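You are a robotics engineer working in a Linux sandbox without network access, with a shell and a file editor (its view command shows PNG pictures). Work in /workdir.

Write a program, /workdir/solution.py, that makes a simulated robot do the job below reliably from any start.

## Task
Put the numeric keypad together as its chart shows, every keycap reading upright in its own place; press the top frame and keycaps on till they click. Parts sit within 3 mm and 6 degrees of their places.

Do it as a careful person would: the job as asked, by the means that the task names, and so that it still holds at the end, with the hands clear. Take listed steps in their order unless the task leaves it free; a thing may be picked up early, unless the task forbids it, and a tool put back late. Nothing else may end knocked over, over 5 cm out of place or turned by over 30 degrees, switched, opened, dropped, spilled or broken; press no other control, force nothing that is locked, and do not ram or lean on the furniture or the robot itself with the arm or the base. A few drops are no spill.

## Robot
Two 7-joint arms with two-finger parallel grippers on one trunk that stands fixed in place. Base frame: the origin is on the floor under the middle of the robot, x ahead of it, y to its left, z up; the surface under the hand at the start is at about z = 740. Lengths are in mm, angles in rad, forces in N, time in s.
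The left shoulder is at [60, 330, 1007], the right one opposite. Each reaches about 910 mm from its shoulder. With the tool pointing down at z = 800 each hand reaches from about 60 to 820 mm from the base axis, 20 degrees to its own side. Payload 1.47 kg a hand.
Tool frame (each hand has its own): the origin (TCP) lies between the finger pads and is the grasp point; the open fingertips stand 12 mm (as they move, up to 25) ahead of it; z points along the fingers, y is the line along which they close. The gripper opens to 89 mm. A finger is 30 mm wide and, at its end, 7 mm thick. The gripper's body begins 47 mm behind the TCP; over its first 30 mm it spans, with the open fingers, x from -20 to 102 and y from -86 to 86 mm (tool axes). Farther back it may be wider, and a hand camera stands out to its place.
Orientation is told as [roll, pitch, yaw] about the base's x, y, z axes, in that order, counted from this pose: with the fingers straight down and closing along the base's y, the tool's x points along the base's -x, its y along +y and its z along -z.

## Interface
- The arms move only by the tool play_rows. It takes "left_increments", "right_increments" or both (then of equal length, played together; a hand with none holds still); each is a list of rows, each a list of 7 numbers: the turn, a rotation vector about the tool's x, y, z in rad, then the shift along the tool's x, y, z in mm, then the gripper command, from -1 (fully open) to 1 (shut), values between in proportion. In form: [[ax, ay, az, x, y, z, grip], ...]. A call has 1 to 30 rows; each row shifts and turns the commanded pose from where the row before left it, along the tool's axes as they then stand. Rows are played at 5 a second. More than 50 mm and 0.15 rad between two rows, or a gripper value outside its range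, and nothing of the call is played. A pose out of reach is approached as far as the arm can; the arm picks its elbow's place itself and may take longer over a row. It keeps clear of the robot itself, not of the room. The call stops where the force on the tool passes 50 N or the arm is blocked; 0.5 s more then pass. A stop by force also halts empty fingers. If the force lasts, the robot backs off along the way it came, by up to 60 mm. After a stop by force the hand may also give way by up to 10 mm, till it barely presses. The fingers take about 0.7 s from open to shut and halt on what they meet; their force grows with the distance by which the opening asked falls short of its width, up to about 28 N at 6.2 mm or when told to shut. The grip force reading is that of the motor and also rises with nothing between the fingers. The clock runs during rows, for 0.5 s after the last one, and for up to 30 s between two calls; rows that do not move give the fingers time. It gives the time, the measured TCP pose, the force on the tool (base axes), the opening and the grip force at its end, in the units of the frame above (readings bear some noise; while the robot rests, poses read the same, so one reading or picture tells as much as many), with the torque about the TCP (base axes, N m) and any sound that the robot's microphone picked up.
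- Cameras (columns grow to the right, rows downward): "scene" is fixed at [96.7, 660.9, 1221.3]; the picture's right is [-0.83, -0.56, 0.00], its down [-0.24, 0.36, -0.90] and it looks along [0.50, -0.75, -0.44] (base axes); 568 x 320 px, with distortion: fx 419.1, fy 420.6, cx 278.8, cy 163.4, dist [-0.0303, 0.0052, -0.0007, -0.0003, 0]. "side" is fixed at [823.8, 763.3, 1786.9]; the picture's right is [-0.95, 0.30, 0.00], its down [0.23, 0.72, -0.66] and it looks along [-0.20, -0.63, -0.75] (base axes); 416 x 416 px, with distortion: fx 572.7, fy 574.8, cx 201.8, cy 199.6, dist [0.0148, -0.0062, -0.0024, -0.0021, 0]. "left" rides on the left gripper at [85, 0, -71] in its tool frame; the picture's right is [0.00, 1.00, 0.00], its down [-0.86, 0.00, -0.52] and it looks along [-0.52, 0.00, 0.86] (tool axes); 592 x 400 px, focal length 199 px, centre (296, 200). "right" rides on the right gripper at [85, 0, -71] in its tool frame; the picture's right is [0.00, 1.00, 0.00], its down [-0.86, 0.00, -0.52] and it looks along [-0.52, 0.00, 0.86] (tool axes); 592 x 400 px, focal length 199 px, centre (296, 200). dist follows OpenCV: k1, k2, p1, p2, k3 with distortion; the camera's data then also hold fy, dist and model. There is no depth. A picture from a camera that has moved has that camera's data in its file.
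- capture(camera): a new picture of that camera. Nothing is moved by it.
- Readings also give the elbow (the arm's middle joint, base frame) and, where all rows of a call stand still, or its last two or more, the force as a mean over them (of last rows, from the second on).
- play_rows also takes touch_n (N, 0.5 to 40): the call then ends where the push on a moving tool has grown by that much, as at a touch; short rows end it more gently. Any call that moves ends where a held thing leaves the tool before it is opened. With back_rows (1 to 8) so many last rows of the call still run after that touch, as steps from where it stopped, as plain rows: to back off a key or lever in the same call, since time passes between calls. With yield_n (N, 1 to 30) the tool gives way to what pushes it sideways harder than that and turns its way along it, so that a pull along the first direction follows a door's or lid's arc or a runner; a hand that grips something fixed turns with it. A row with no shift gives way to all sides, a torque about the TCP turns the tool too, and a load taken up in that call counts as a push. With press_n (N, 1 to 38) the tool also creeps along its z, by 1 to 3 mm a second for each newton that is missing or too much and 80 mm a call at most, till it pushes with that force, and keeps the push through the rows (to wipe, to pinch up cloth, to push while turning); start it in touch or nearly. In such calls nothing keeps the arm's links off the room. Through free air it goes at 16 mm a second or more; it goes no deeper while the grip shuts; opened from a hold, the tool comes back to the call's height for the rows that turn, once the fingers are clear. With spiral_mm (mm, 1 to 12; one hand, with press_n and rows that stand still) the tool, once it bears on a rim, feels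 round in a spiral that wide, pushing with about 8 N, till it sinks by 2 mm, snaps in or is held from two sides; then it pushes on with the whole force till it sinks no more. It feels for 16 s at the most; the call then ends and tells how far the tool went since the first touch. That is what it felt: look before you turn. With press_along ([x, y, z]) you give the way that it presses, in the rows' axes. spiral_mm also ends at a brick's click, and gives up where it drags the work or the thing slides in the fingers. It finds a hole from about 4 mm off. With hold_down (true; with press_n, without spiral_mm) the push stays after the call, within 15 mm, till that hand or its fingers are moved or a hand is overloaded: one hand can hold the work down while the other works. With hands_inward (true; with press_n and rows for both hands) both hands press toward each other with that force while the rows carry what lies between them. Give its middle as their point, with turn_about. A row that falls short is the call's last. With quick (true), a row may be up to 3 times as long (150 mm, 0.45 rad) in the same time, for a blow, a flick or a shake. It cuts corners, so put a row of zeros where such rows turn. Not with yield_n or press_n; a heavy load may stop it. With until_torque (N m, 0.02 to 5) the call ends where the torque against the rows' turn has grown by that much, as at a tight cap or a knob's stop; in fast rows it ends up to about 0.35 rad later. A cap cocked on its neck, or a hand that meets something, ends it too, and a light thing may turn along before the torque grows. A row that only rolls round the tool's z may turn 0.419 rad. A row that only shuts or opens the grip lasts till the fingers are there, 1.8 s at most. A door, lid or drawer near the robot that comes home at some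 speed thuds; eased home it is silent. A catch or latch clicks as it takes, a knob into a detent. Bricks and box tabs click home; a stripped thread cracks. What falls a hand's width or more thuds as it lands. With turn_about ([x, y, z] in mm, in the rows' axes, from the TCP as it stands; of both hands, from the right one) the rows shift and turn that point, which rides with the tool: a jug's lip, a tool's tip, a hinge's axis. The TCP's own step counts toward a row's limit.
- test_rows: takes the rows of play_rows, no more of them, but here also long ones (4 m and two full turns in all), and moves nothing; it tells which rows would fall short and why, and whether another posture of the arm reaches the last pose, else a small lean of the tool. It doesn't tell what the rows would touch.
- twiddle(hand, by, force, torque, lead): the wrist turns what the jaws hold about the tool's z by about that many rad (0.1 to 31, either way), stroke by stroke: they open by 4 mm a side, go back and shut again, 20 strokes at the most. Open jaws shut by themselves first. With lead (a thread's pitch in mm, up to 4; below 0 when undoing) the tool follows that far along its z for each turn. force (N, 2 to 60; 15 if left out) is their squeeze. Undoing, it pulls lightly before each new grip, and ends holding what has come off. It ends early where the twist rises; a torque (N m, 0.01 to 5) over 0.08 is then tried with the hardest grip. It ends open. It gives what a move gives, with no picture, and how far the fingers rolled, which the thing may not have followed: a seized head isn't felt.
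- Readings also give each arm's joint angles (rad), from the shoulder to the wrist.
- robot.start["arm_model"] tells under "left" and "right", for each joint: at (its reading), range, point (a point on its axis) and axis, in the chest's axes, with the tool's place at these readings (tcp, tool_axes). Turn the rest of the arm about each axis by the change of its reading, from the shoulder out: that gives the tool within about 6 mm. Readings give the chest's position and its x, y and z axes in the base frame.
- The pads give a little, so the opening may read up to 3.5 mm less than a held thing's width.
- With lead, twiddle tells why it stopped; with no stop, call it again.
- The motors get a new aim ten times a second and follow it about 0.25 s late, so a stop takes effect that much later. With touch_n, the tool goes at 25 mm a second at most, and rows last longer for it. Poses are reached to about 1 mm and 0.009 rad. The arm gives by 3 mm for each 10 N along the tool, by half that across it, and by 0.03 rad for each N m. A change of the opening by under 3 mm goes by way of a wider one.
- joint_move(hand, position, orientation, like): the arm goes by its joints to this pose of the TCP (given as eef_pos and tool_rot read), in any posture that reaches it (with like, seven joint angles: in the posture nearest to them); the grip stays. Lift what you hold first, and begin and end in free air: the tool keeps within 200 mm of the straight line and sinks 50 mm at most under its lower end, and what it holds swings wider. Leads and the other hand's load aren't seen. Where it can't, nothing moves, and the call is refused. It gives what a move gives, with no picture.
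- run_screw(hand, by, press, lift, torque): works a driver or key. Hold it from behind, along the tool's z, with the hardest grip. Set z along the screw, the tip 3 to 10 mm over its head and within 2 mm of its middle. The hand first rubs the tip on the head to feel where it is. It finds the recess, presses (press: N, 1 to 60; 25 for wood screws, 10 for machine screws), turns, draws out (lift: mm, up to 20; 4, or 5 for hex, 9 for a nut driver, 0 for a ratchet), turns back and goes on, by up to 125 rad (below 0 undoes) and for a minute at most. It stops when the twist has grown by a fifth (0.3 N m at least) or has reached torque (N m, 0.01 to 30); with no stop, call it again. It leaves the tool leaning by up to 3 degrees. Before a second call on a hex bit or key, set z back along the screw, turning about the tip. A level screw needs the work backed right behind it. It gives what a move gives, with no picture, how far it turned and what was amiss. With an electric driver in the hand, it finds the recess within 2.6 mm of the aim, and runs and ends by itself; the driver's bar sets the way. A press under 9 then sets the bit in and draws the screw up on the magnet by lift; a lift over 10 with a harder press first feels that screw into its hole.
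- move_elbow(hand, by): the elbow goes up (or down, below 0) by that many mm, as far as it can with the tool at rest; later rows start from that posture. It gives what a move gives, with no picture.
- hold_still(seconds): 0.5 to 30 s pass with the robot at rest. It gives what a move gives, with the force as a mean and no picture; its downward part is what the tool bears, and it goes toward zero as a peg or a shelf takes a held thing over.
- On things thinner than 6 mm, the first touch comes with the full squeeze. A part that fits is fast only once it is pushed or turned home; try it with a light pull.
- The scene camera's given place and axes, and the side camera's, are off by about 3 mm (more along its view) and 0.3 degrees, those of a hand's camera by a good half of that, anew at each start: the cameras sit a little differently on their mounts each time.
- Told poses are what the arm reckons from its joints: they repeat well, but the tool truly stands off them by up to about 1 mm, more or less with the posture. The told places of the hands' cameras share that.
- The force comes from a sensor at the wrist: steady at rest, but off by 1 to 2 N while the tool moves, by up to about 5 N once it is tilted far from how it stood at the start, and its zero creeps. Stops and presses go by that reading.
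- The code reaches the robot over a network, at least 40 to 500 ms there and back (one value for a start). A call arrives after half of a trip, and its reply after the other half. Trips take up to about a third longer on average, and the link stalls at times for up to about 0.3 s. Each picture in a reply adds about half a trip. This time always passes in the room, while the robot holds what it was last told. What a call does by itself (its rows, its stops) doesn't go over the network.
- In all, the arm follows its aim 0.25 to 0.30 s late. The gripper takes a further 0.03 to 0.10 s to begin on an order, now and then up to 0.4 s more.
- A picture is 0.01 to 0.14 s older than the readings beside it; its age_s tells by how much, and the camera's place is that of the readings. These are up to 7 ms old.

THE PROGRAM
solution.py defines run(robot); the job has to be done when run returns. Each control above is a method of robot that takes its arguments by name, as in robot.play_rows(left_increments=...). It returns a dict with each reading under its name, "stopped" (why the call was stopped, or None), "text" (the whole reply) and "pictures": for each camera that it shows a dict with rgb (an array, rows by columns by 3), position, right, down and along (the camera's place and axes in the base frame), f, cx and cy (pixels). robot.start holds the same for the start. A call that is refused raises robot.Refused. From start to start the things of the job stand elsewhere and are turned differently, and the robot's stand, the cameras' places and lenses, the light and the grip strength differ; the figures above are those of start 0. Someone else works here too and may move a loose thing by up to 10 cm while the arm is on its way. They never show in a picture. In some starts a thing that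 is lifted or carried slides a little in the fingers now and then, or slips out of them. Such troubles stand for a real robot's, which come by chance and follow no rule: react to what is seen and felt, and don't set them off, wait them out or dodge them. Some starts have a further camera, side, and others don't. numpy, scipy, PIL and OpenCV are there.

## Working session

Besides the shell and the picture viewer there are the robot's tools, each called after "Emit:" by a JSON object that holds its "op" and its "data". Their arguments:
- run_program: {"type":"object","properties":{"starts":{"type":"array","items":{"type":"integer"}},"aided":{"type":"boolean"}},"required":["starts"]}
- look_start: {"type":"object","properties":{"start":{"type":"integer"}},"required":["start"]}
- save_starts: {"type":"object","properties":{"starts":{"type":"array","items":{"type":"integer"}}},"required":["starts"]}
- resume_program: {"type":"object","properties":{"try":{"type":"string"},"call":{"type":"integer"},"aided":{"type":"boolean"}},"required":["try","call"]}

Start 0 reads:
clock: 0.0
left_eef_pos: [616.2, 216.1, 979.7]
left_tool_rot: [0.0, 0.0, 0.0]
left_ft_force: [0.0, 0.0, 0.0]
left_torque: [0.0, 0.0, 0.0]
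left_opening: 88.7
left_grip_force: 0.1
left_joint angles: [-0.482, 0.449, 0.855, 1.578, -0.349, 1.276, -2.714]
left_elbow: [218.0, 367.9, 1255.8]
right_eef_pos: [377.3, -103.9, 1065.3]
right_tool_rot: [0.0, 0.002, 0.0]
right_ft_force: [0.0, 0.0, 0.0]
right_torque: [0.0, 0.0, 0.0]
right_opening: 88.7
right_grip_force: 0.1
right_joint angles: [0.848, -0.309, -0.195, 2.066, -0.059, 1.379, -2.468]
right_elbow: [41.0, -367.1, 1301.9]
chest position: [0.1, -0.1, 1007.0]
chest axes: [[1.0, 0.0, 0.0], [0.0, 1.0, 0.0], [0.0, 0.0, 1.0]]
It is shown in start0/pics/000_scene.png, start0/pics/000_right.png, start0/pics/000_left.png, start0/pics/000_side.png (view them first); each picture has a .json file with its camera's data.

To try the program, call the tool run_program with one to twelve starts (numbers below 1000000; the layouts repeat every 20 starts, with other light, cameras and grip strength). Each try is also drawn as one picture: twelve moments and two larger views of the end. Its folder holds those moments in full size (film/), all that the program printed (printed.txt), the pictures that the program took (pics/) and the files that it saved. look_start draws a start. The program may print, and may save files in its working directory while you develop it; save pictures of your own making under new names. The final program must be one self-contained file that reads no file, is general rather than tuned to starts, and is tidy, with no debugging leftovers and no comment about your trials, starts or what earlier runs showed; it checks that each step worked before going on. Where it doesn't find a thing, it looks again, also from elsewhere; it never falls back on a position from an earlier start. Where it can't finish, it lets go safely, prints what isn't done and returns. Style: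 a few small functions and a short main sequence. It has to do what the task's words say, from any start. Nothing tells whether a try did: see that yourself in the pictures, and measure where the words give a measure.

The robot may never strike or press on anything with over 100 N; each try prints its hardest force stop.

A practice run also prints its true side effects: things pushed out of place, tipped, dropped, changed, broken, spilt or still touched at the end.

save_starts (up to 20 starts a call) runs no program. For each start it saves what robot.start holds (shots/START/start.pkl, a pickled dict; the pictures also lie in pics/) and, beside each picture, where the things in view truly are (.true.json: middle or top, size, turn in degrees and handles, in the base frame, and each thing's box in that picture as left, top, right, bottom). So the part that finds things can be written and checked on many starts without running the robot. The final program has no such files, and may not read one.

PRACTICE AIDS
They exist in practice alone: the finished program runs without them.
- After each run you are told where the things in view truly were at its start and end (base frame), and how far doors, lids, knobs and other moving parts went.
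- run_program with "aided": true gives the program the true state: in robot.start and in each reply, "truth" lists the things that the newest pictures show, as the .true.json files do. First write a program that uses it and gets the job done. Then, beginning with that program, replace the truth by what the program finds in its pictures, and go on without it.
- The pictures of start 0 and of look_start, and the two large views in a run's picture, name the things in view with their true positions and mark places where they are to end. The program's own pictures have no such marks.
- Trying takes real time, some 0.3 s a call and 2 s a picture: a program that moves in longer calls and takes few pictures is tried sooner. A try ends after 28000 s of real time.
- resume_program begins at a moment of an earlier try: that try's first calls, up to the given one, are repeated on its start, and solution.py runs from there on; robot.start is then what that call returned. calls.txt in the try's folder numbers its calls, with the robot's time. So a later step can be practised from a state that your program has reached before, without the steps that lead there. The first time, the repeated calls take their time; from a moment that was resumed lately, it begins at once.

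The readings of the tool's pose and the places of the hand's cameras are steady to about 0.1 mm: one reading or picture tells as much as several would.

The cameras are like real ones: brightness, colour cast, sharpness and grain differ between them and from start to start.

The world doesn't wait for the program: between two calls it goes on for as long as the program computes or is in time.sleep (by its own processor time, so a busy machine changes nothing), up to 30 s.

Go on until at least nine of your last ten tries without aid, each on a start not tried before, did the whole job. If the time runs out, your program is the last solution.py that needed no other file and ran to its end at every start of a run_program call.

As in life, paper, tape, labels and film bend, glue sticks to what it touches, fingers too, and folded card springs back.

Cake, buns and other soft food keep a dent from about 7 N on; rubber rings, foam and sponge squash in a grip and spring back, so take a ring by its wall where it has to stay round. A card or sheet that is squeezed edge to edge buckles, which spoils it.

```bash
cd /workdir; ls -R | head -50; cat start0/pics/*.json; nproc; python3 -c "import cv2,scipy,numpy;print(cv2.__version__,scipy.__version__,numpy.__version__)"; pip list 2>/dev/null
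```

```text
.:
pics
start0

./pics:

./start0:
pics

./start0/pics:
000_left.json
000_left.png
000_right.json
000_right.png
000_scene.json
000_scene.png
000_side.json
000_side.png
{"position": [530.8, 215.2, 1049.9], "right": [0.0018, 1.0, -0.0002], "down": [0.8553, -0.0015, 0.5182], "along": [0.5182, -0.0011, -0.8553], "f": 198.8, "cx": 296.0, "cy": 200.0, "age_s": 0.034}{"position": [293.0, -103.4, 1135.5], "right": [0.0017, 1.0, -0.0012], "down": [0.856, -0.0008, 0.5171], "along": [0.5171, -0.0019, -0.856], "f": 198.8, "cx": 296.0, "cy": 200.0, "age_s": 0.014}{"position": [96.7, 660.9, 1221.3], "right": [-0.8311, -0.5561, 0.0], "down": [-0.2429, 0.363, -0.8996], "along": [0.5003, -0.7476, -0.4367], "f": 419.1, "cx": 278.8, "cy": 163.4, "fy": 420.6, "dist": [-0.0303, 0.0052, -0.0007, -0.0003, 0], "model": "radial", "age_s": 0.041}{"position": [823.8, 763.3, 1786.9], "right": [-0.9533, 0.3022, 0.0], "down": [0.2271, 0.7164, -0.6597], "along": [-0.1993, -0.6288, -0.7516], "f": 572.7, "cx": 201.8, "cy": 199.6, "fy": 574.8, "dist": [0.0148, -0.0062, -0.0024, -0.0021, 0], "model": "radial", "age_s": 0.018}2
4.12.0 1.16.1 2.3.5
```

View /workdir/start0/pics/000_scene.png

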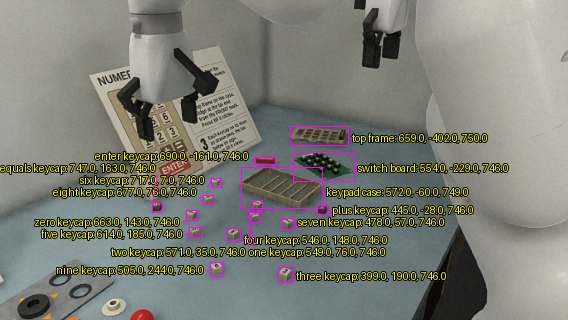

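View /workdir/start0/pics/000_right.png

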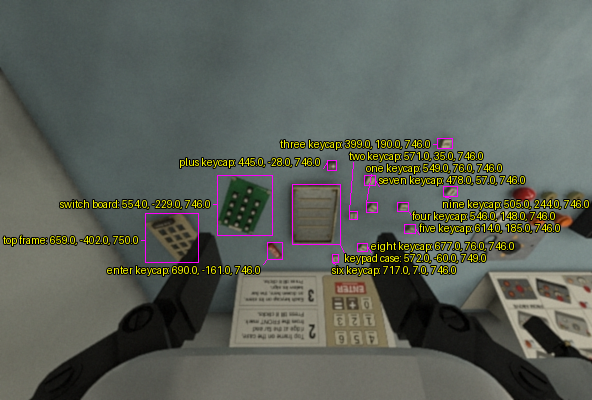

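View /workdir/start0/pics/000_left.png

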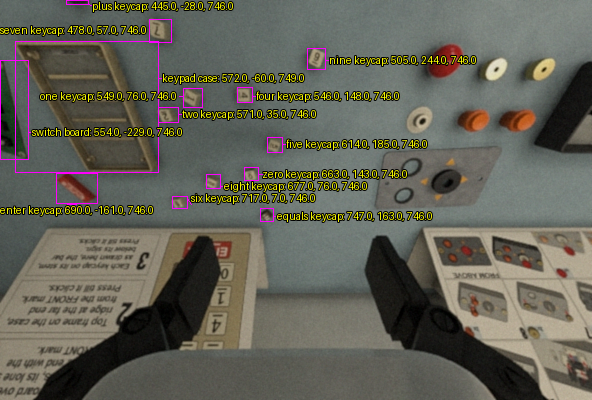

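View /workdir/start0/pics/000_side.png

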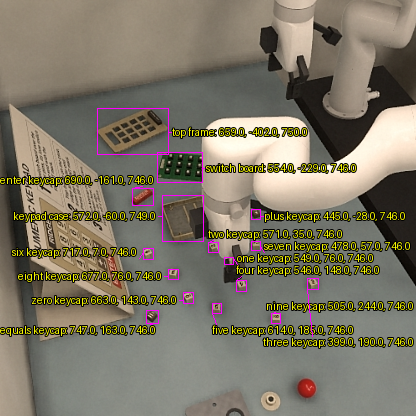

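Emit:
{"op": "save_starts", "data": {"starts": [0,1,2,3,4,5,6,7,8,9,10,11,12,13,14,15,16,17,18,19]}}

```text
shots/0: start.pkl, pics/000_scene.true.json, pics/000_right.true.json, pics/000_left.true.json, pics/000_side.true.json
shots/1: start.pkl, pics/000_scene.true.json, pics/000_right.true.json, pics/000_left.true.json, pics/000_side.true.json
shots/2: start.pkl, pics/000_scene.true.json, pics/000_right.true.json, pics/000_left.true.json, pics/000_side.true.json
shots/3: start.pkl, pics/000_scene.true.json, pics/000_right.true.json, pics/000_left.true.json, pics/000_side.true.json
shots/4: start.pkl, pics/000_scene.true.json, pics/000_right.true.json, pics/000_left.true.json, pics/000_side.true.json
shots/5: start.pkl, pics/000_scene.true.json, pics/000_right.true.json, pics/000_left.true.json, pics/000_side.true.json
shots/6: start.pkl, pics/000_scene.true.json, pics/000_right.true.json, pics/000_left.true.json, pics/000_side.true.json
shots/7: start.pkl, pics/000_scene.true.json, pics/000_right.true.json, pics/000_left.true.json, pics/000_side.true.json
shots/8: start.pkl, pics/000_scene.true.json, pics/000_right.true.json, pics/000_left.true.json, pics/000_side.true.json
shots/9: start.pkl, pics/000_scene.true.json, pics/000_right.true.json, pics/000_left.true.json, pics/000_side.true.json
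shots/10: start.pkl, pics/000_scene.true.json, pics/000_right.true.json, pics/000_left.true.json, pics/000_side.true.json
shots/11: start.pkl, pics/000_scene.true.json, pics/000_right.true.json, pics/000_left.true.json, pics/000_side.true.json
shots/12: start.pkl, pics/000_scene.true.json, pics/000_right.true.json, pics/000_left.true.json, pics/000_side.true.json
shots/13: start.pkl, pics/000_scene.true.json, pics/000_right.true.json, pics/000_left.true.json, pics/000_side.true.json
shots/14: start.pkl, pics/000_scene.true.json, pics/000_right.true.json, pics/000_left.true.json, pics/000_side.true.json
shots/15: start.pkl, pics/000_scene.true.json, pics/000_right.true.json, pics/000_left.true.json, pics/000_side.true.json
shots/16: start.pkl, pics/000_scene.true.json, pics/000_right.true.json, pics/000_left.true.json, pics/000_side.true.json
shots/17: start.pkl, pics/000_scene.true.json, pics/000_right.true.json, pics/000_left.true.json, pics/000_side.true.json
shots/18: start.pkl, pics/000_scene.true.json, pics/000_right.true.json, pics/000_left.true.json, pics/000_side.true.json
shots/19: start.pkl, pics/000_scene.true.json, pics/000_right.true.json, pics/000_left.true.json, pics/000_side.true.json
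```

```bash
cd /workdir; ls shots/0/pics; cat shots/0/pics/000_right.true.json; echo; python3 -c "
import pickle
d=pickle.load(open('shots/0/start.pkl','rb'))
for k,v in d.items():
    if k=='pictures':
        for c,p in v.items(): print(c,{a:(b if a!='rgb' else b.shape) for a,b in p.items()})
    else: print(k,repr(v))
"
```

```text
000_left.json
000_left.png
000_left.true.json
000_right.json
000_right.png
000_right.true.json
000_scene.json
000_scene.png
000_scene.true.json
000_side.json
000_side.png
000_side.true.json
{"time_s": 0.0, "things": [{"name": "keypad case", "centre": [572.0, -60.0, 749.0], "size": [104.0, 164.0, 18.0], "yaw": -90.0, "tilt": 0, "foot_top_z": [740.0, 758.0], "box": [292, 184, 340, 244]}, {"name": "switch board", "centre": [554.0, -229.0, 746.0], "size": [92.0, 144.0, 13.0], "yaw": -114.0, "tilt": 0, "foot_top_z": [740.0, 753.0], "box": [217, 175, 272, 235]}, {"name": "top frame", "centre": [659.0, -402.0, 750.0], "size": [104.0, 164.0, 20.0], "yaw": 108.0, "tilt": 0, "foot_top_z": [740.0, 760.0], "box": [145, 213, 198, 262]}, {"name": "seven keycap", "centre": [478.0, 57.0, 746.0], "size": [18.0, 18.0, 12.0], "yaw": -103.0, "tilt": 0, "foot_top_z": [740.0, 752.0], "box": [364, 175, 375, 185]}, {"name": "eight keycap", "centre": [677.0, 76.0, 746.0], "size": [18.0, 18.0, 12.0], "yaw": -29.0, "tilt": 0, "foot_top_z": [740.0, 752.0], "box": [357, 243, 367, 251]}, {"name": "nine keycap", "centre": [505.0, 244.0, 746.0], "size": [18.0, 18.0, 12.0], "yaw": 69.0, "tilt": 0, "foot_top_z": [740.0, 752.0], "box": [443, 186, 457, 196]}, {"name": "four keycap", "centre": [546.0, 148.0, 746.0], "size": [18.0, 18.0, 12.0], "yaw": -2.0, "tilt": 0, "foot_top_z": [740.0, 752.0], "box": [397, 202, 408, 211]}, {"name": "five keycap", "centre": [614.0, 185.0,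 746.0], "size": [18.0, 18.0, 12.0], "yaw": -23.0, "tilt": 0, "foot_top_z": [740.0, 752.0], "box": [404, 224, 415, 233]}, {"name": "six keycap", "centre": [717.0, 7.0, 746.0], "size": [18.0, 18.0, 12.0], "yaw": -80.0, "tilt": 0, "foot_top_z": [740.0, 752.0], "box": [332, 254, 338, 262]}, {"name": "one keycap", "centre": [549.0, 76.0, 746.0], "size": [18.0, 18.0, 12.0], "yaw": -32.0, "tilt": 0, "foot_top_z": [740.0, 752.0], "box": [366, 202, 377, 212]}, {"name": "two keycap", "centre": [571.0, 35.0, 746.0], "size": [18.0, 18.0, 12.0], "yaw": -84.0, "tilt": 0, "foot_top_z": [740.0, 752.0], "box": [349, 211, 357, 219]}, {"name": "three keycap", "centre": [399.0, 190.0, 746.0], "size": [18.0, 18.0, 12.0], "yaw": -178.0, "tilt": 0, "foot_top_z": [740.0, 752.0], "box": [437, 138, 452, 148]}, {"name": "zero keycap", "centre": [663.0, 143.0, 746.0], "size": [18.0, 18.0, 12.0], "yaw": -79.0, "tilt": 0, "foot_top_z": [740.0, 752.0]}, {"name": "plus keycap", "centre": [445.0, -28.0, 746.0], "size": [18.0, 18.0, 12.0], "yaw": 2.0, "tilt": 0, "foot_top_z": [740.0, 752.0], "box": [327, 160, 336, 170]}, {"name": "equals keycap", "centre": [747.0, 163.0, 746.0], "size": [18.0, 18.0, 12.0], "yaw": -53.0, "tilt": 0, "foot_top_z": [740.0, 752.0]}, {"name": "enter keycap", "centre": [690.0, -161.0, 746.0], "size": [54.0, 18.0, 12.0], "yaw": -153.0, "tilt": 0, "foot_top_z": [740.0, 752.0], "box": [267, 242, 282, 259]}]}
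stopped None
text 'clock: 0.0\nleft_eef_pos: [616.2, 216.1, 979.7]\nleft_tool_rot: [0.0, 0.0, 0.0]\nleft_ft_force: [0.0, 0.0, 0.0]\nleft_torque: [0.0, 0.0, 0.0]\nleft_opening: 88.7\nleft_grip_force: 0.1\nleft_joint angles: [-0.482, 0.449, 0.855, 1.578, -0.349, 1.276, -2.714]\nleft_elbow: [218.0, 367.9, 1255.8]\nright_eef_pos: [377.3, -103.9, 1065.3]\nright_tool_rot: [0.0, 0.002, 0.0]\nright_ft_force: [0.0, 0.0, 0.0]\nright_torque: [0.0, 0.0, 0.0]\nright_opening: 88.7\nright_grip_force: 0.1\nright_joint angles: [0.848, -0.309, -0.195, 2.066, -0.059, 1.379, -2.468]\nright_elbow: [41.0, -367.1, 1301.9]\nchest position: [0.1, -0.1, 1007.0]\nchest axes: [[1.0, 0.0, 0.0], [0.0, 1.0, 0.0], [0.0, 0.0, 1.0]]'
clock 0.0
left_eef_pos [616.2, 216.1, 979.7]
left_tool_rot [0.0, 0.0, 0.0]
left_ft_force [0.0, 0.0, 0.0]
left_torque [0.0, 0.0, 0.0]
left_opening 88.7
left_grip_force 0.1
left_joint angles [-0.482, 0.449, 0.855, 1.578, -0.349, 1.276, -2.714]
left_elbow [218.0, 367.9, 1255.8]
right_eef_pos [377.3, -103.9, 1065.3]
right_tool_rot [0.0, 0.002, 0.0]
right_ft_force [0.0, 0.0, 0.0]
right_torque [0.0, 0.0, 0.0]
right_opening 88.7
right_grip_force 0.1
right_joint angles [0.848, -0.309, -0.195, 2.066, -0.059, 1.379, -2.468]
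right_elbow [41.0, -367.1, 1301.9]
chest position [0.1, -0.1, 1007.0]
chest axes [[1.0, 0.0, 0.0], [0.0, 1.0, 0.0], [0.0, 0.0, 1.0]]
scene {'position': array([  96.7,  660.9, 1221.3]), 'right': array([-0.8311, -0.5561,  0.    ]), 'down': array([-0.2429,  0.363 , -0.8996]), 'along': array([ 0.5003, -0.7476, -0.4367]), 'f': 419.1, 'cx': 278.8, 'cy': 163.4, 'fy': 420.6, 'dist': array([-0.0303,  0.0052, -0.0007, -0.0003,  0.    ]), 'model': 'radial', 'age_s': 0.041, 'rgb': (320, 568, 3)}
right {'position': array([ 293. , -103.4, 1135.5]), 'right': array([ 0.0017,  1.    , -0.0012]), 'down': array([ 8.560e-01, -8.000e-04,  5.171e-01]), 'along': array([ 0.5171, -0.0019, -0.856 ]), 'f': 198.8, 'cx': 296.0, 'cy': 200.0, 'age_s': 0.014, 'rgb': (400, 592, 3)}
left {'position': array([ 530.8,  215.2, 1049.9]), 'right': array([ 1.8e-03,  1.0e+00, -2.0e-04]), 'down': array([ 0.8553, -0.0015,  0.5182]), 'along': array([ 0.5182, -0.0011, -0.8553]), 'f': 198.8, 'cx': 296.0, 'cy': 200.0, 'age_s': 0.034, 'rgb': (400, 592, 3)}
side {'position': array([ 823.8,  763.3, 1786.9]), 'right': array([-0.9533,  0.3022,  0.    ]), 'down': array([ 0.2271,  0.7164, -0.6597]), 'along': array([-0.1993, -0.6288, -0.7516]), 'f': 572.7, 'cx': 201.8, 'cy': 199.6, 'fy': 574.8, 'dist': array([ 0.0148, -0.0062, -0.0024, -0.0021,  0.    ]), 'model': 'radial', 'age_s': 0.018, 'rgb': (416, 416, 3)}
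arm_model {'left': {'at': [-0.48136, 0.44838, 0.85539, 1.57725, -0.34924, 1.27601, -2.71416], 'range': [[-3.05433, 3.05433], [-2.02458, 2.05949], [-3.05433, 3.05433], [-0.05236, 3.15905], [-3.05433, 3.05433], [-1.65806, 3.10669], [-3.05433, 3.05433]], 'point': [[60.0, 330.0, 0.0], [60.0, 330.0, 0.0], [172.6, 388.8, 264.0], [218.4, 368.0, 249.1], [546.9, 247.5, 219.4], [546.9, 247.5, 219.4], [616.1, 216.0, 122.5]], 'axis': [[0.0, 0.0, -1.0], [-0.463, 0.8864, 0.0], [-0.3842, -0.2007, -0.9012], [0.2993, 0.8963, -0.3272], [-0.8709, 0.3967, 0.2902], [0.4147, 0.91, 0.0004], [-0.0005, -0.0002, 1.0]], 'slides': [False, False, False, False, False, False, False], 'tcp': [616.2, 216.0, -27.3], 'tool_axes': [[-1.0, 0.0001, -0.0005], [0.0001, 1.0, 0.0002], [0.0005, 0.0002, -1.0]]}, 'right': {'at': [0.8484, -0.30857, -0.1946, 2.06717, -0.06004, 1.37916, -2.46737], 'range': [[-3.05433, 3.05433], [-2.02458, 2.05949], [-3.05433, 3.05433], [-0.05236, 3.15905], [-3.05433, 3.05433], [-1.65806, 3.10669], [-3.05433, 3.05433]], 'point': [[60.0, -330.0, 0.0], [60.0, -330.0, 0.0], [1.2, -396.8, 279.2], [41.2, -366.7, 294.8], [318.3, -151.1, 305.1], [318.3, -151.1, 305.1], [377.6, -103.8, 208.0]], 'axis': [[0.0, 0.0, 1.0], [-0.7503, 0.6611, 0.0], [-0.2008, -0.2279, 0.9528], [-0.6143, 0.7869, 0.0587], [0.7667, 0.6128, -0.1917], [-0.6244, 0.7811, -0.0001], [-0.0009, -0.0008, -1.0]], 'slides': [False, False, False, False, False, False, False], 'tcp': [377.4, -103.9, 58.2], 'tool_axes': [[-1.0, -0.0001, 0.0009], [-0.0001, 1.0, -0.0008], [-0.0009, -0.0008, -1.0]]}}
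```

```bash
cd /workdir; cat > tr.py <<'E'
import json,glob,pickle
def truth(s):
    T={}
    for f in glob.glob(f'shots/{s}/pics/*.true.json'):
        for t in json.load(open(f))['things']: T[t['name']]=t
    return T
if __name__=='__main__':
  for s in range(20):
    T=truth(s); d=pickle.load(open(f'shots/{s}/start.pkl','rb'))
    print(s,len(T),d['left_eef_pos'],d['left_tool_rot'],d['right_eef_pos'],d['right_tool_rot'],d['chest position'],list(d['pictures']))
    print('   ','; '.join(f"{n.replace(' keycap','')} {t['centre'][0]:.0f},{t['centre'][1]:.0f},{t['foot_top_z'][0]:.0f} y{t['yaw']:.0f}"+(f" T{t['tilt']}" if t['tilt'] else '') for n,t in T.items()))
    print('   ',{tuple(t['size']) for t in T.values()})
E
python3 tr.py
python3 -c "
from PIL import Image
for cam,(w,h) in dict(scene=(568,320),side=(416,416)).items():
  im=Image.new('RGB',(w*4,h*5))
  for s in range(20): im.paste(Image.open(f'shots/{s}/pics/000_{cam}.png'),(s%4*w,s//4*h))
  im.save(f'/tmp/all_{cam}.png')
"
```

```text
0 16 [616.2, 216.1, 979.7] [0.0, 0.0, 0.0] [377.3, -103.9, 1065.3] [0.0, 0.002, 0.0] [0.1, -0.1, 1007.0] ['scene', 'right', 'left', 'side']
    keypad case 572,-60,740 y-90; switch board 554,-229,740 y-114; top frame 659,-402,740 y108; seven 478,57,740 y-103; eight 677,76,740 y-29; nine 505,244,740 y69; four 546,148,740 y-2; five 614,185,740 y-23; six 717,7,740 y-80; one 549,76,740 y-32; two 571,35,740 y-84; three 399,190,740 y-178; zero 663,143,740 y-79; plus 445,-28,740 y2; equals 747,163,740 y-53; enter 690,-161,740 y-153
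    {(18.0, 18.0, 12.0), (92.0, 144.0, 13.0), (54.0, 18.0, 12.0), (104.0, 164.0, 18.0), (104.0, 164.0, 20.0)}
1 16 [451.8, 202.8, 986.0] [0.0, 0.0, 0.002] [423.0, -188.1, 1005.0] [0.0, 0.0, 0.002] [0.1, -0.1, 1006.9] ['scene', 'right', 'left', 'side']
    keypad case 532,-147,740 y-177; switch board 589,-306,740 y-88; top frame 542,-503,740 y-123; seven 647,-112,740 y-143; eight 526,105,740 y36; nine 678,-28,740 y-11; four 610,101,740 y-27; five 657,87,740 y-146; six 425,129,740 y-15; one 379,-127,740 y38; two 685,38,740 y107; three 446,-275,740 y-5; zero 646,172,740 y6; plus 497,194,740 y22; equals 704,136,740 y74; enter 584,-19,740 y-32
    {(18.0, 18.0, 12.0), (92.0, 144.0, 13.0), (54.0, 18.0, 12.0), (104.0, 164.0, 18.0), (104.0, 164.0, 20.0)}
2 16 [431.5, 167.0, 1005.8] [0.0, 0.0, 0.0] [428.0, -175.5, 1032.1] [0.002, 0.0, 0.0] [-0.0, 0.0, 1006.9] ['scene', 'right', 'left', 'side']
    keypad case 572,-160,740 y-90; switch board 476,-284,740 y-101; top frame 650,-355,740 y-14; seven 401,-122,740 y-36; eight 690,-99,740 y-79; nine 731,49,740 y-2; four 642,-72,740 y160; five 671,60,740 y-22; six 432,-82,740 y-124; one 604,225,740 y93; two 572,97,740 y-35; three 629,178,740 y143; zero 432,71,740 y-100; plus 524,-45,740 y-159; equals 618,50,740 y-23; enter 581,0,740 y-150
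    {(18.0, 18.0, 12.0), (92.0, 144.0, 13.0), (54.0, 18.0, 12.0), (104.0, 164.0, 18.0), (104.0, 164.0, 20.0)}
3 16 [444.6, 128.8, 1012.8] [0.0, 0.002, 0.002] [491.0, -281.8, 1008.6] [0.002, 0.0, 0.002] [-0.1, 0.1, 1006.9] ['scene', 'right', 'left', 'side']
    keypad case 591,-272,740 y-99; switch board 390,-432,740 y-174; top frame 599,-588,740 y151; seven 492,-25,740 y135; eight 571,-68,740 y131; nine 573,-166,740 y-99; four 462,-121,740 y23; five 583,-115,740 y15; six 647,-180,740 y47; one 797,29,740 y-44; two 648,-124,740 y161; three 432,-57,740 y69; zero 547,129,740 y132; plus 708,117,740 y77; equals 609,23,740 y-129; enter 629,-25,740 y-160
    {(18.0, 18.0, 12.0), (92.0, 144.0, 13.0), (54.0, 18.0, 12.0), (104.0, 164.0, 18.0), (104.0, 164.0, 20.0)}
4 16 [449.9, 107.3, 1047.1] [0.002, 0.0, 0.0] [378.8, -265.6, 1087.3] [0.0, -0.002, 0.0] [-0.0, -0.2, 1007.1] ['scene', 'right', 'left', 'side']
    keypad case 411,-314,740 y83; switch board 667,-405,740 y119; top frame 638,-587,740 y61; seven 753,-166,740 y-176; eight 563,52,740 y140; nine 493,-52,740 y44; four 688,103,740 y-75; five 663,-186,740 y-117; six 712,-168,740 y66; one 475,-212,740 y13; two 608,-135,740 y-5; three 737,-266,740 y158; zero 819,21,740 y37; plus 474,-124,740 y-107; equals 554,-165,740 y-142; enter 675,-57,740 y151
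    {(18.0, 18.0, 12.0), (92.0, 144.0, 13.0), (54.0, 18.0, 12.0), (104.0, 164.0, 18.0), (104.0, 164.0, 20.0)}
5 16 [491.2, 87.9, 1030.5] [-0.002, -0.001, 0.0] [464.2, -360.2, 1011.7] [0.0, 0.0, 0.0] [-0.2, -0.1, 1006.9] ['scene', 'right', 'left', 'side']
    keypad case 407,-160,740 y16; switch board 648,-240,740 y-161; top frame 538,-548,740 y-20; seven 302,-23,740 y-60; eight 537,-193,740 y-16; nine 562,-22,740 y-145; four 526,-421,740 y-54; five 510,-46,740 y1; six 522,77,740 y175; one 730,-42,740 y-32; two 684,-37,740 y1; three 404,111,740 y179; zero 598,41,740 y43; plus 555,-127,740 y-18; equals 528,-312,740 y40; enter 650,139,740 y-175
    {(18.0, 18.0, 12.0), (92.0, 144.0, 13.0), (54.0, 18.0, 12.0), (104.0, 164.0, 18.0), (104.0, 164.0, 20.0)}
6 16 [431.3, 167.8, 1025.5] [0.0, 0.0, 0.0] [428.0, -176.1, 1035.3] [-0.002, 0.0, 0.0] [0.2, -0.0, 1007.1] ['scene', 'right', 'left', 'side']
    keypad case 657,-144,740 y-76; switch board 491,-293,740 y-89; top frame 577,-507,740 y36; seven 394,168,740 y155; eight 545,242,740 y162; nine 734,34,740 y-110; four 649,24,740 y6; five 526,-133,740 y-126; six 484,-74,740 y-93; one 634,-47,740 y-104; two 378,-108,740 y-46; three 513,36,740 y-27; zero 438,-102,740 y28; plus 831,136,740 y75; equals 598,164,740 y-122; enter 657,88,740 y-168
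    {(18.0, 18.0, 12.0), (92.0, 144.0, 13.0), (54.0, 18.0, 12.0), (104.0, 164.0, 18.0), (104.0, 164.0, 20.0)}
7 16 [433.5, 162.5, 1029.3] [0.0, 0.0, 0.0] [567.0, -308.9, 995.4] [0.0, -0.001, -0.002] [-0.1, -0.1, 1007.0] ['scene', 'right', 'left', 'side']
    keypad case 553,-128,740 y178; switch board 477,-314,740 y-116; top frame 424,-510,740 y-36; seven 676,-110,740 y-57; eight 452,-102,740 y-71; nine 540,249,740 y171; four 660,16,740 y42; five 599,13,740 y43; six 577,94,740 y-50; one 620,67,740 y-167; two 466,-23,740 y109; three 442,142,740 y-96; zero 674,67,740 y122; plus 695,198,740 y121; equals 660,-298,740 y16; enter 444,198,740 y7
    {(18.0, 18.0, 12.0), (92.0, 144.0, 13.0), (54.0, 18.0, 12.0), (104.0, 164.0, 18.0), (104.0, 164.0, 20.0)}
8 16 [390.1, 33.2, 1086.4] [0.0, 0.003, 0.002] [428.5, -333.3, 1002.5] [0.0, 0.0, 0.002] [-0.0, -0.1, 1007.1] ['scene', 'right', 'left', 'side']
    keypad case 551,-225,740 y-91; switch board 559,-414,740 y75; top frame 564,-598,740 y102; seven 340,-194,740 y130; eight 463,122,740 y-144; nine 648,-48,740 y-132; four 682,-306,740 y-48; five 579,-78,740 y-144; six 393,18,740 y-109; one 505,-87,740 y171; two 705,-38,740 y13; three 678,132,740 y-98; zero 440,-88,740 y-135; plus 654,-94,740 y6; equals 564,65,740 y-66; enter 708,29,740 y-33
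    {(18.0, 18.0, 12.0), (92.0, 144.0, 13.0), (54.0, 18.0, 12.0), (104.0, 164.0, 18.0), (104.0, 164.0, 20.0)}
9 16 [442.4, 137.3, 1041.2] [0.0, 0.0, 0.002] [496.9, -282.2, 1030.2] [-0.002, 0.002, 0.0] [0.1, -0.3, 1006.9] ['scene', 'right', 'left', 'side']
    keypad case 698,-133,740 y8; switch board 514,-287,740 y-84; top frame 593,-472,740 y171; seven 421,66,740 y-45; eight 657,134,740 y118; nine 518,94,740 y-154; four 496,-181,740 y-168; five 403,107,740 y31; six 639,-4,740 y137; one 708,212,740 y-88; two 733,66,740 y90; three 561,-86,740 y72; zero 571,-176,740 y-24; plus 676,52,740 y-175; equals 632,49,740 y-129; enter 539,16,740 y22
    {(18.0, 18.0, 12.0), (92.0, 144.0, 13.0), (54.0, 18.0, 12.0), (104.0, 164.0, 18.0), (104.0, 164.0, 20.0)}
10 16 [449.8, 214.0, 1033.5] [0.0, -0.001, 0.002] [433.4, -242.8, 1029.0] [-0.002, 0.001, 0.0] [0.0, -0.0, 1007.1] ['scene', 'right', 'left', 'side']
    keypad case 566,-191,740 y-90; switch board 509,-326,740 y90; top frame 583,-516,740 y-142; seven 587,162,740 y-61; eight 402,-206,740 y97; nine 631,-109,740 y49; four 589,-44,740 y146; five 556,45,740 y145; six 729,-279,740 y-162; one 581,99,740 y-21; two 693,-75,740 y109; three 345,50,740 y-123; zero 421,-114,740 y-82; plus 460,-88,740 y132; equals 716,8,740 y132; enter 738,124,740 y-162
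    {(18.0, 18.0, 12.0), (92.0, 144.0, 13.0), (54.0, 18.0, 12.0), (104.0, 164.0, 18.0), (104.0, 164.0, 20.0)}
11 16 [447.5, 117.0, 1041.2] [0.0, 0.0, 0.0] [418.0, -198.5, 1063.1] [-0.003, -0.002, -0.002] [-0.2, 0.2, 1007.2] ['scene', 'right', 'left', 'side']
    keypad case 572,-210,740 y-90; switch board 595,-376,740 y-116; top frame 534,-537,740 y-100; seven 693,84,740 y-27; eight 688,-61,740 y38; nine 480,28,740 y-113; four 685,-197,740 y90; five 604,-25,740 y22; six 425,-175,740 y-89; one 824,118,740 y-148; two 333,-157,740 y38; three 482,137,740 y130; zero 560,55,740 y-135; plus 582,189,740 y103; equals 707,-132,740 y64; enter 544,-91,740 y12
    {(18.0, 18.0, 12.0), (92.0, 144.0, 13.0), (54.0, 18.0, 12.0), (104.0, 164.0, 18.0), (104.0, 164.0, 20.0)}
12 16 [448.8, 114.5, 1034.4] [0.0, -0.002, 0.0] [425.9, -181.1, 1061.5] [0.0, -0.002, 0.0] [-0.1, -0.1, 1007.0] ['scene', 'right', 'left', 'side']
    keypad case 582,-174,740 y-91; switch board 518,-310,740 y-90; top frame 660,-492,740 y127; seven 656,-55,740 y-42; eight 661,47,740 y44; nine 410,-82,740 y-61; four 588,13,740 y99; five 520,-66,740 y-56; six 378,120,740 y-31; one 596,-71,740 y165; two 716,-141,740 y-56; three 699,-27,740 y-108; zero 758,99,740 y-52; plus 464,17,740 y58; equals 682,-338,740 y-146; enter 635,133,740 y-71
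    {(18.0, 18.0, 12.0), (92.0, 144.0, 13.0), (54.0, 18.0, 12.0), (104.0, 164.0, 18.0), (104.0, 164.0, 20.0)}
13 16 [434.3, 160.3, 1048.5] [0.0, 0.0, 0.0] [437.9, -149.7, 986.0] [0.0, 0.0, 0.0] [-0.0, 0.2, 1006.8] ['scene', 'right', 'left', 'side']
    keypad case 572,-160,740 y-90; switch board 588,-303,740 y88; top frame 402,-464,740 y1; seven 740,188,740 y24; eight 728,-239,740 y-5; nine 577,143,740 y-9; four 554,-23,740 y155; five 449,-46,740 y-40; six 700,-164,740 y21; one 636,-56,740 y7; two 588,29,740 y-69; three 708,44,740 y36; zero 635,134,740 y47; plus 635,0,740 y84; equals 514,230,740 y14; enter 543,51,740 y99
    {(18.0, 18.0, 12.0), (92.0, 144.0, 13.0), (54.0, 18.0, 12.0), (104.0, 164.0, 18.0), (104.0, 164.0, 20.0)}
14 16 [456.4, 78.1, 988.7] [0.0, -0.002, 0.002] [451.3, -283.9, 1001.9] [-0.002, 0.0, 0.003] [0.1, -0.0, 1007.1] ['scene', 'right', 'left', 'side']
    keypad case 399,-261,740 y79; switch board 565,-413,740 y-71; top frame 561,-640,740 y-45; seven 526,53,740 y134; eight 675,-123,740 y108; nine 681,-362,740 y129; four 405,-159,740 y174; five 465,108,740 y-52; six 625,-145,740 y52; one 540,-95,740 y52; two 672,-258,740 y90; three 492,-70,740 y-46; zero 714,95,740 y-69; plus 694,-64,740 y179; equals 555,-182,740 y-160; enter 568,-284,740 y57
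    {(18.0, 18.0, 12.0), (92.0, 144.0, 13.0), (54.0, 18.0, 12.0), (104.0, 164.0, 18.0), (104.0, 164.0, 20.0)}
15 16 [441.7, 137.3, 1060.1] [0.0, 0.0, 0.002] [425.4, -182.3, 1054.6] [-0.001, -0.002, 0.0] [-0.1, -0.0, 1007.1] ['scene', 'right', 'left', 'side']
    keypad case 587,-119,740 y-89; switch board 544,-282,740 y-63; top frame 423,-509,740 y-32; seven 715,-203,740 y177; eight 519,-33,740 y165; nine 559,4,740 y122; four 641,60,740 y-19; five 441,6,740 y-105; six 420,-110,740 y113; one 754,79,740 y24; two 495,170,740 y80; three 697,-98,740 y-16; zero 448,58,740 y116; plus 674,13,740 y170; equals 696,-243,740 y3; enter 708,135,740 y-180
    {(18.0, 18.0, 12.0), (92.0, 144.0, 13.0), (54.0, 18.0, 12.0), (104.0, 164.0, 18.0), (104.0, 164.0, 20.0)}
16 16 [436.0, 153.5, 990.0] [-0.002, 0.003, -0.002] [425.7, -182.1, 1029.2] [0.003, 0.0, 0.0] [-0.0, -0.1, 1006.8] ['scene', 'right', 'left', 'side']
    keypad case 632,-228,740 y71; switch board 688,-420,740 y-19; top frame 495,-489,740 y59; seven 536,225,740 y38; eight 432,-42,740 y46; nine 616,164,740 y85; four 768,154,740 y-168; five 535,61,740 y143; six 519,-70,740 y-165; one 614,28,740 y-116; two 675,-93,740 y-132; three 451,4,740 y-140; zero 564,-57,740 y-121; plus 433,-214,740 y2; equals 337,43,740 y95; enter 397,58,740 y80
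    {(18.0, 18.0, 12.0), (92.0, 144.0, 13.0), (54.0, 18.0, 12.0), (104.0, 164.0, 18.0), (104.0, 164.0, 20.0)}
17 16 [488.9, 316.7, 1020.4] [0.0, 0.0, 0.001] [376.9, -106.2, 1068.4] [0.0, -0.002, 0.002] [0.2, 0.1, 1007.2] ['scene', 'right', 'left', 'side']
    keypad case 638,-37,740 y-65; switch board 600,-231,740 y-60; top frame 685,-442,740 y176; seven 590,246,740 y-10; eight 660,252,740 y-97; nine 396,-9,740 y129; four 444,-97,740 y23; five 594,157,740 y-136; six 357,97,740 y178; one 658,91,740 y-114; two 479,218,740 y116; three 421,35,740 y-111; zero 702,184,740 y142; plus 501,88,740 y17; equals 506,174,740 y-121; enter 419,188,740 y14
    {(18.0, 18.0, 12.0), (92.0, 144.0, 13.0), (54.0, 18.0, 12.0), (104.0, 164.0, 18.0), (104.0, 164.0, 20.0)}
18 16 [446.9, 121.3, 1020.2] [0.0, 0.0, 0.0] [444.1, -287.6, 1016.0] [0.0, 0.0, 0.0] [0.0, 0.0, 1007.1] ['scene', 'right', 'left', 'side']
    keypad case 463,-329,740 y11; switch board 647,-394,740 y124; top frame 498,-601,740 y-55; seven 367,-47,740 y-173; eight 621,100,740 y38; nine 634,142,740 y-13; four 631,52,740 y-79; five 478,41,740 y135; six 578,-262,740 y35; one 567,-105,740 y-83; two 635,-28,740 y-59; three 669,-126,740 y142; zero 437,137,740 y4; plus 609,-136,740 y-41; equals 782,49,740 y123; enter 664,-209,740 y-144
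    {(18.0, 18.0, 12.0), (92.0, 144.0, 13.0), (54.0, 18.0, 12.0), (104.0, 164.0, 18.0), (104.0, 164.0, 20.0)}
19 16 [440.7, 141.3, 1045.5] [0.0, -0.002, 0.0] [428.1, -175.6, 998.9] [0.0, 0.0, 0.0] [0.0, 0.1, 1007.0] ['scene', 'right', 'left', 'side']
    keypad case 584,-157,740 y11; switch board 680,-377,740 y101; top frame 463,-528,740 y-27; seven 790,158,740 y-28; eight 600,177,740 y178; nine 529,193,740 y-83; four 732,-114,740 y-50; five 471,-90,740 y-95; six 589,93,740 y-122; one 372,-49,740 y38; two 637,154,740 y157; three 553,-319,740 y14; zero 730,109,740 y68; plus 447,-222,740 y-100; equals 676,-158,740 y179; enter 680,33,740 y137
    {(18.0, 18.0, 12.0), (92.0, 144.0, 13.0), (54.0, 18.0, 12.0), (104.0, 164.0, 18.0), (104.0, 164.0, 20.0)}
```

View /tmp/all_scene.png

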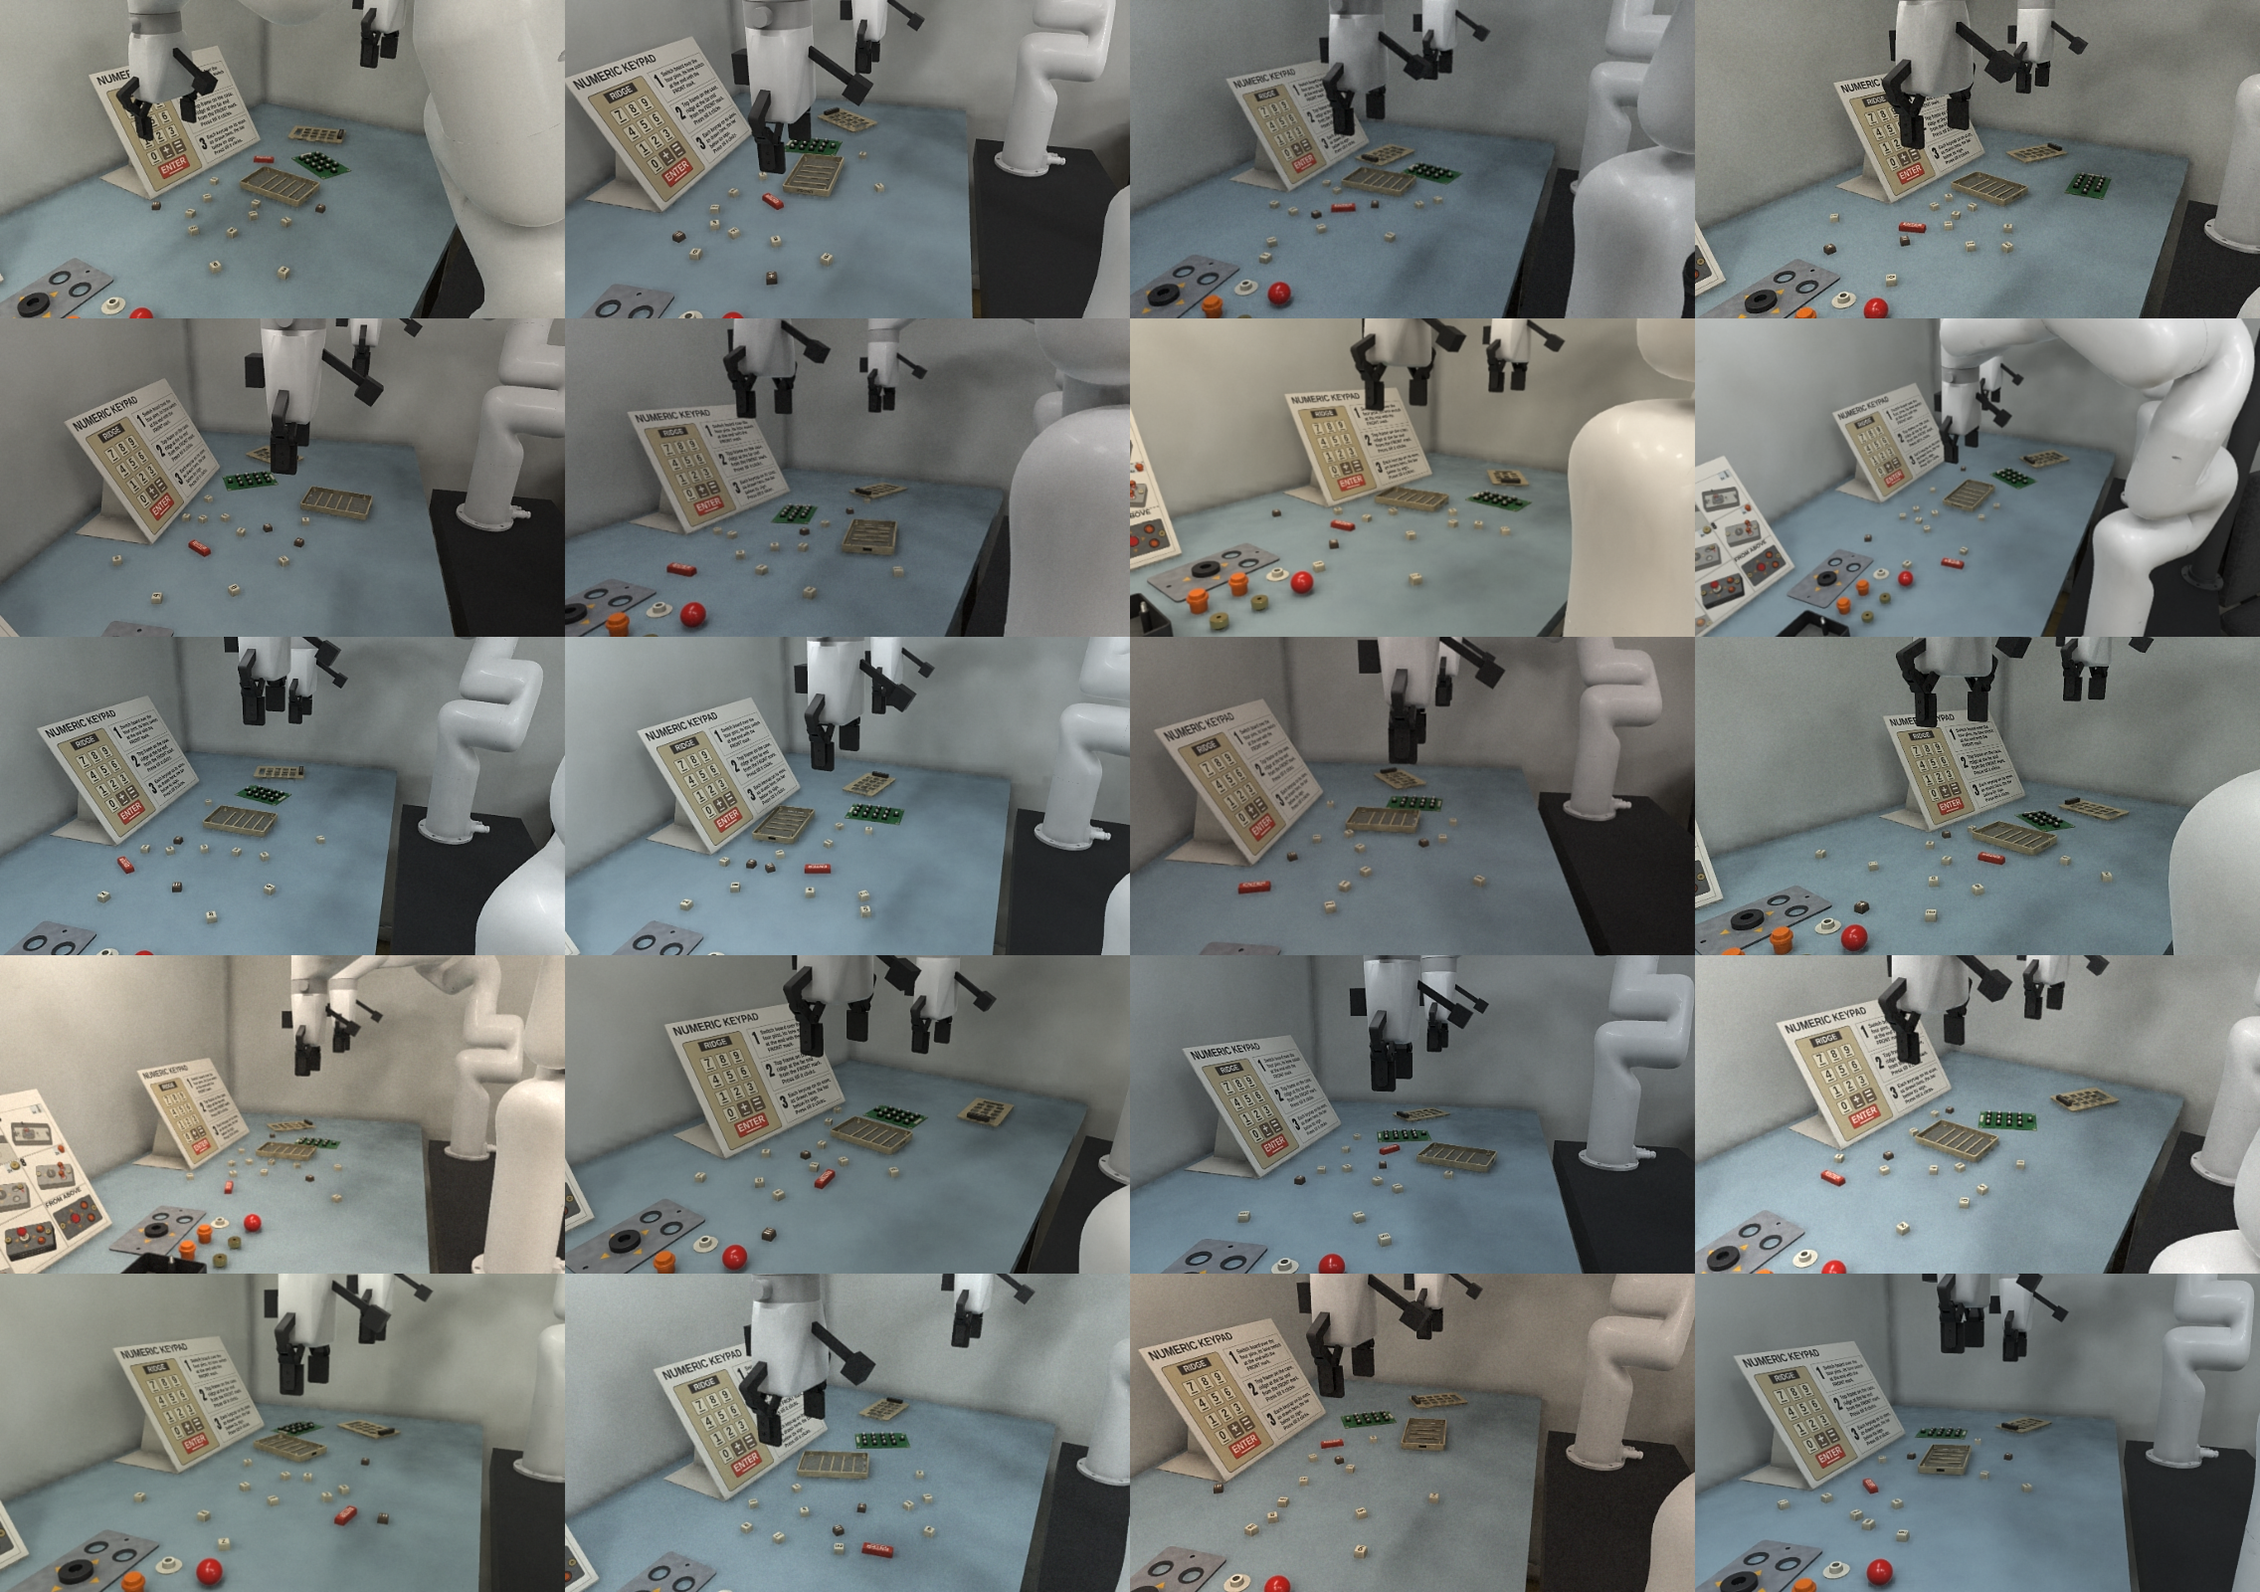

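```bash
cd /workdir; mkdir -p dev; cat > dev/base.py <<'E'
import pickle
import numpy as np
import cv2
from scipy.spatial.transform import Rotation as Rot
DOWN = np.diag([-1., 1., -1.])
def rz(a): return Rot.from_euler('z', a).as_matrix()
def tool(yaw, lean=0.):
    return rz(yaw) @ DOWN @ Rot.from_euler('y', lean).as_matrix()
class Arm:
    def __init__(s, robot, name):
        s.r, s.n, s.g = robot, name, -1.
        s.upd(robot.start); s.cp, s.cR = s.p.copy(), s.R.copy()
    def upd(s, o):
        s.o = o
        s.p = np.array(o[s.n+'_eef_pos']); s.R = Rot.from_euler('xyz', o[s.n+'_tool_rot']).as_matrix() @ DOWN
    def rows(s, p, R, step=45, g=None):
        d = np.array(p)-s.p; w = Rot.from_matrix(s.R.T@R).as_rotvec()
        n = max(1, int(np.ceil(max(np.linalg.norm(d)/step, np.linalg.norm(w)/.14))))
        out=[]; Rc=s.R
        for i in range(n):
            out.append([*map(float,w/n), *map(float,Rc.T@d/n), s.g]); Rc=Rc@Rot.from_rotvec(w/n).as_matrix()
        return out
    def play(s, rows, **k):
        for i in range(0,len(rows),30):
            o = s.r.play_rows(**{s.n+'_increments': rows[i:i+30]}, **k); s.upd(o)
            if o['stopped']: print('STOP', o['stopped']); break
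        return o
    def go(s, p, R=None, step=45, **k):
        R = s.R if R is None else R
        o = s.play(s.rows(p,R,step), **k)
        print(s.n,'go',np.round(p,1),'->',s.p,o[s.n+'_tool_rot'],'F',o[s.n+'_ft_force'],'q',o[s.n+'_joint angles'],o['clock'])
        return o
    def grip(s, mm):
        s.g = float(np.clip(1-2*mm/89,-1,1)); o=s.play([[0,0,0,0,0,0,s.g]])
        print('grip',mm,o[s.n+'_opening'],o[s.n+'_grip_force'],s.p); return o
    def snap(s, name, cam=None):
        o = s.r.capture(camera=cam or s.n); P=o['pictures'][cam or s.n]
        P=dict(P); P['tcp']=s.p; P['R']=s.R; P['truth']=o.get('truth')
        pickle.dump(P,open(name+'.pkl','wb')); cv2.imwrite(name+'.png',P['rgb'][...,::-1]); return P
E
cat dev/base.py > solution.py; cat >> solution.py <<'E'
def run(robot):
    print([k for k in dir(robot) if not k.startswith('_')])
    print(robot.start['truth'])
    L,R=Arm(robot,'left'),Arm(robot,'right')
    o=L.go([450,420,1050],tool(0))
    print(o['text']); print(o.keys(), o['pictures'].keys())
    R.go([640,-60,960],tool(0,-0.0)); R.snap('a0')
    R.go([760,-60,960],tool(0,-0.5)); R.snap('chart')
    R.go([600,-60,960],tool(0,0))
    R.go([620,-60,800],tool(0,0)); R.snap('case1')
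    R.go([680,-60,850],tool(0,.5)); R.snap('case2')
    R.go([660,-229,830],tool(0,.5)); R.snap('board2')
    R.go([580,-229,790],tool(0,0)); R.snap('board1')
    R.go([660,-402,800],tool(0,0)); R.snap('frame1')
    R.go([760,-402,840],tool(0,.5)); R.snap('frame2')
    R.go([600,50,850],tool(0,0))
    R.go([610,56,780],tool(0,0)); R.snap('keys1')
    R.go([660,56,790],tool(0,.5)); R.snap('keys2')
    R.go([660,56,900],tool(0,0))
E
```

```text
(no output)
```

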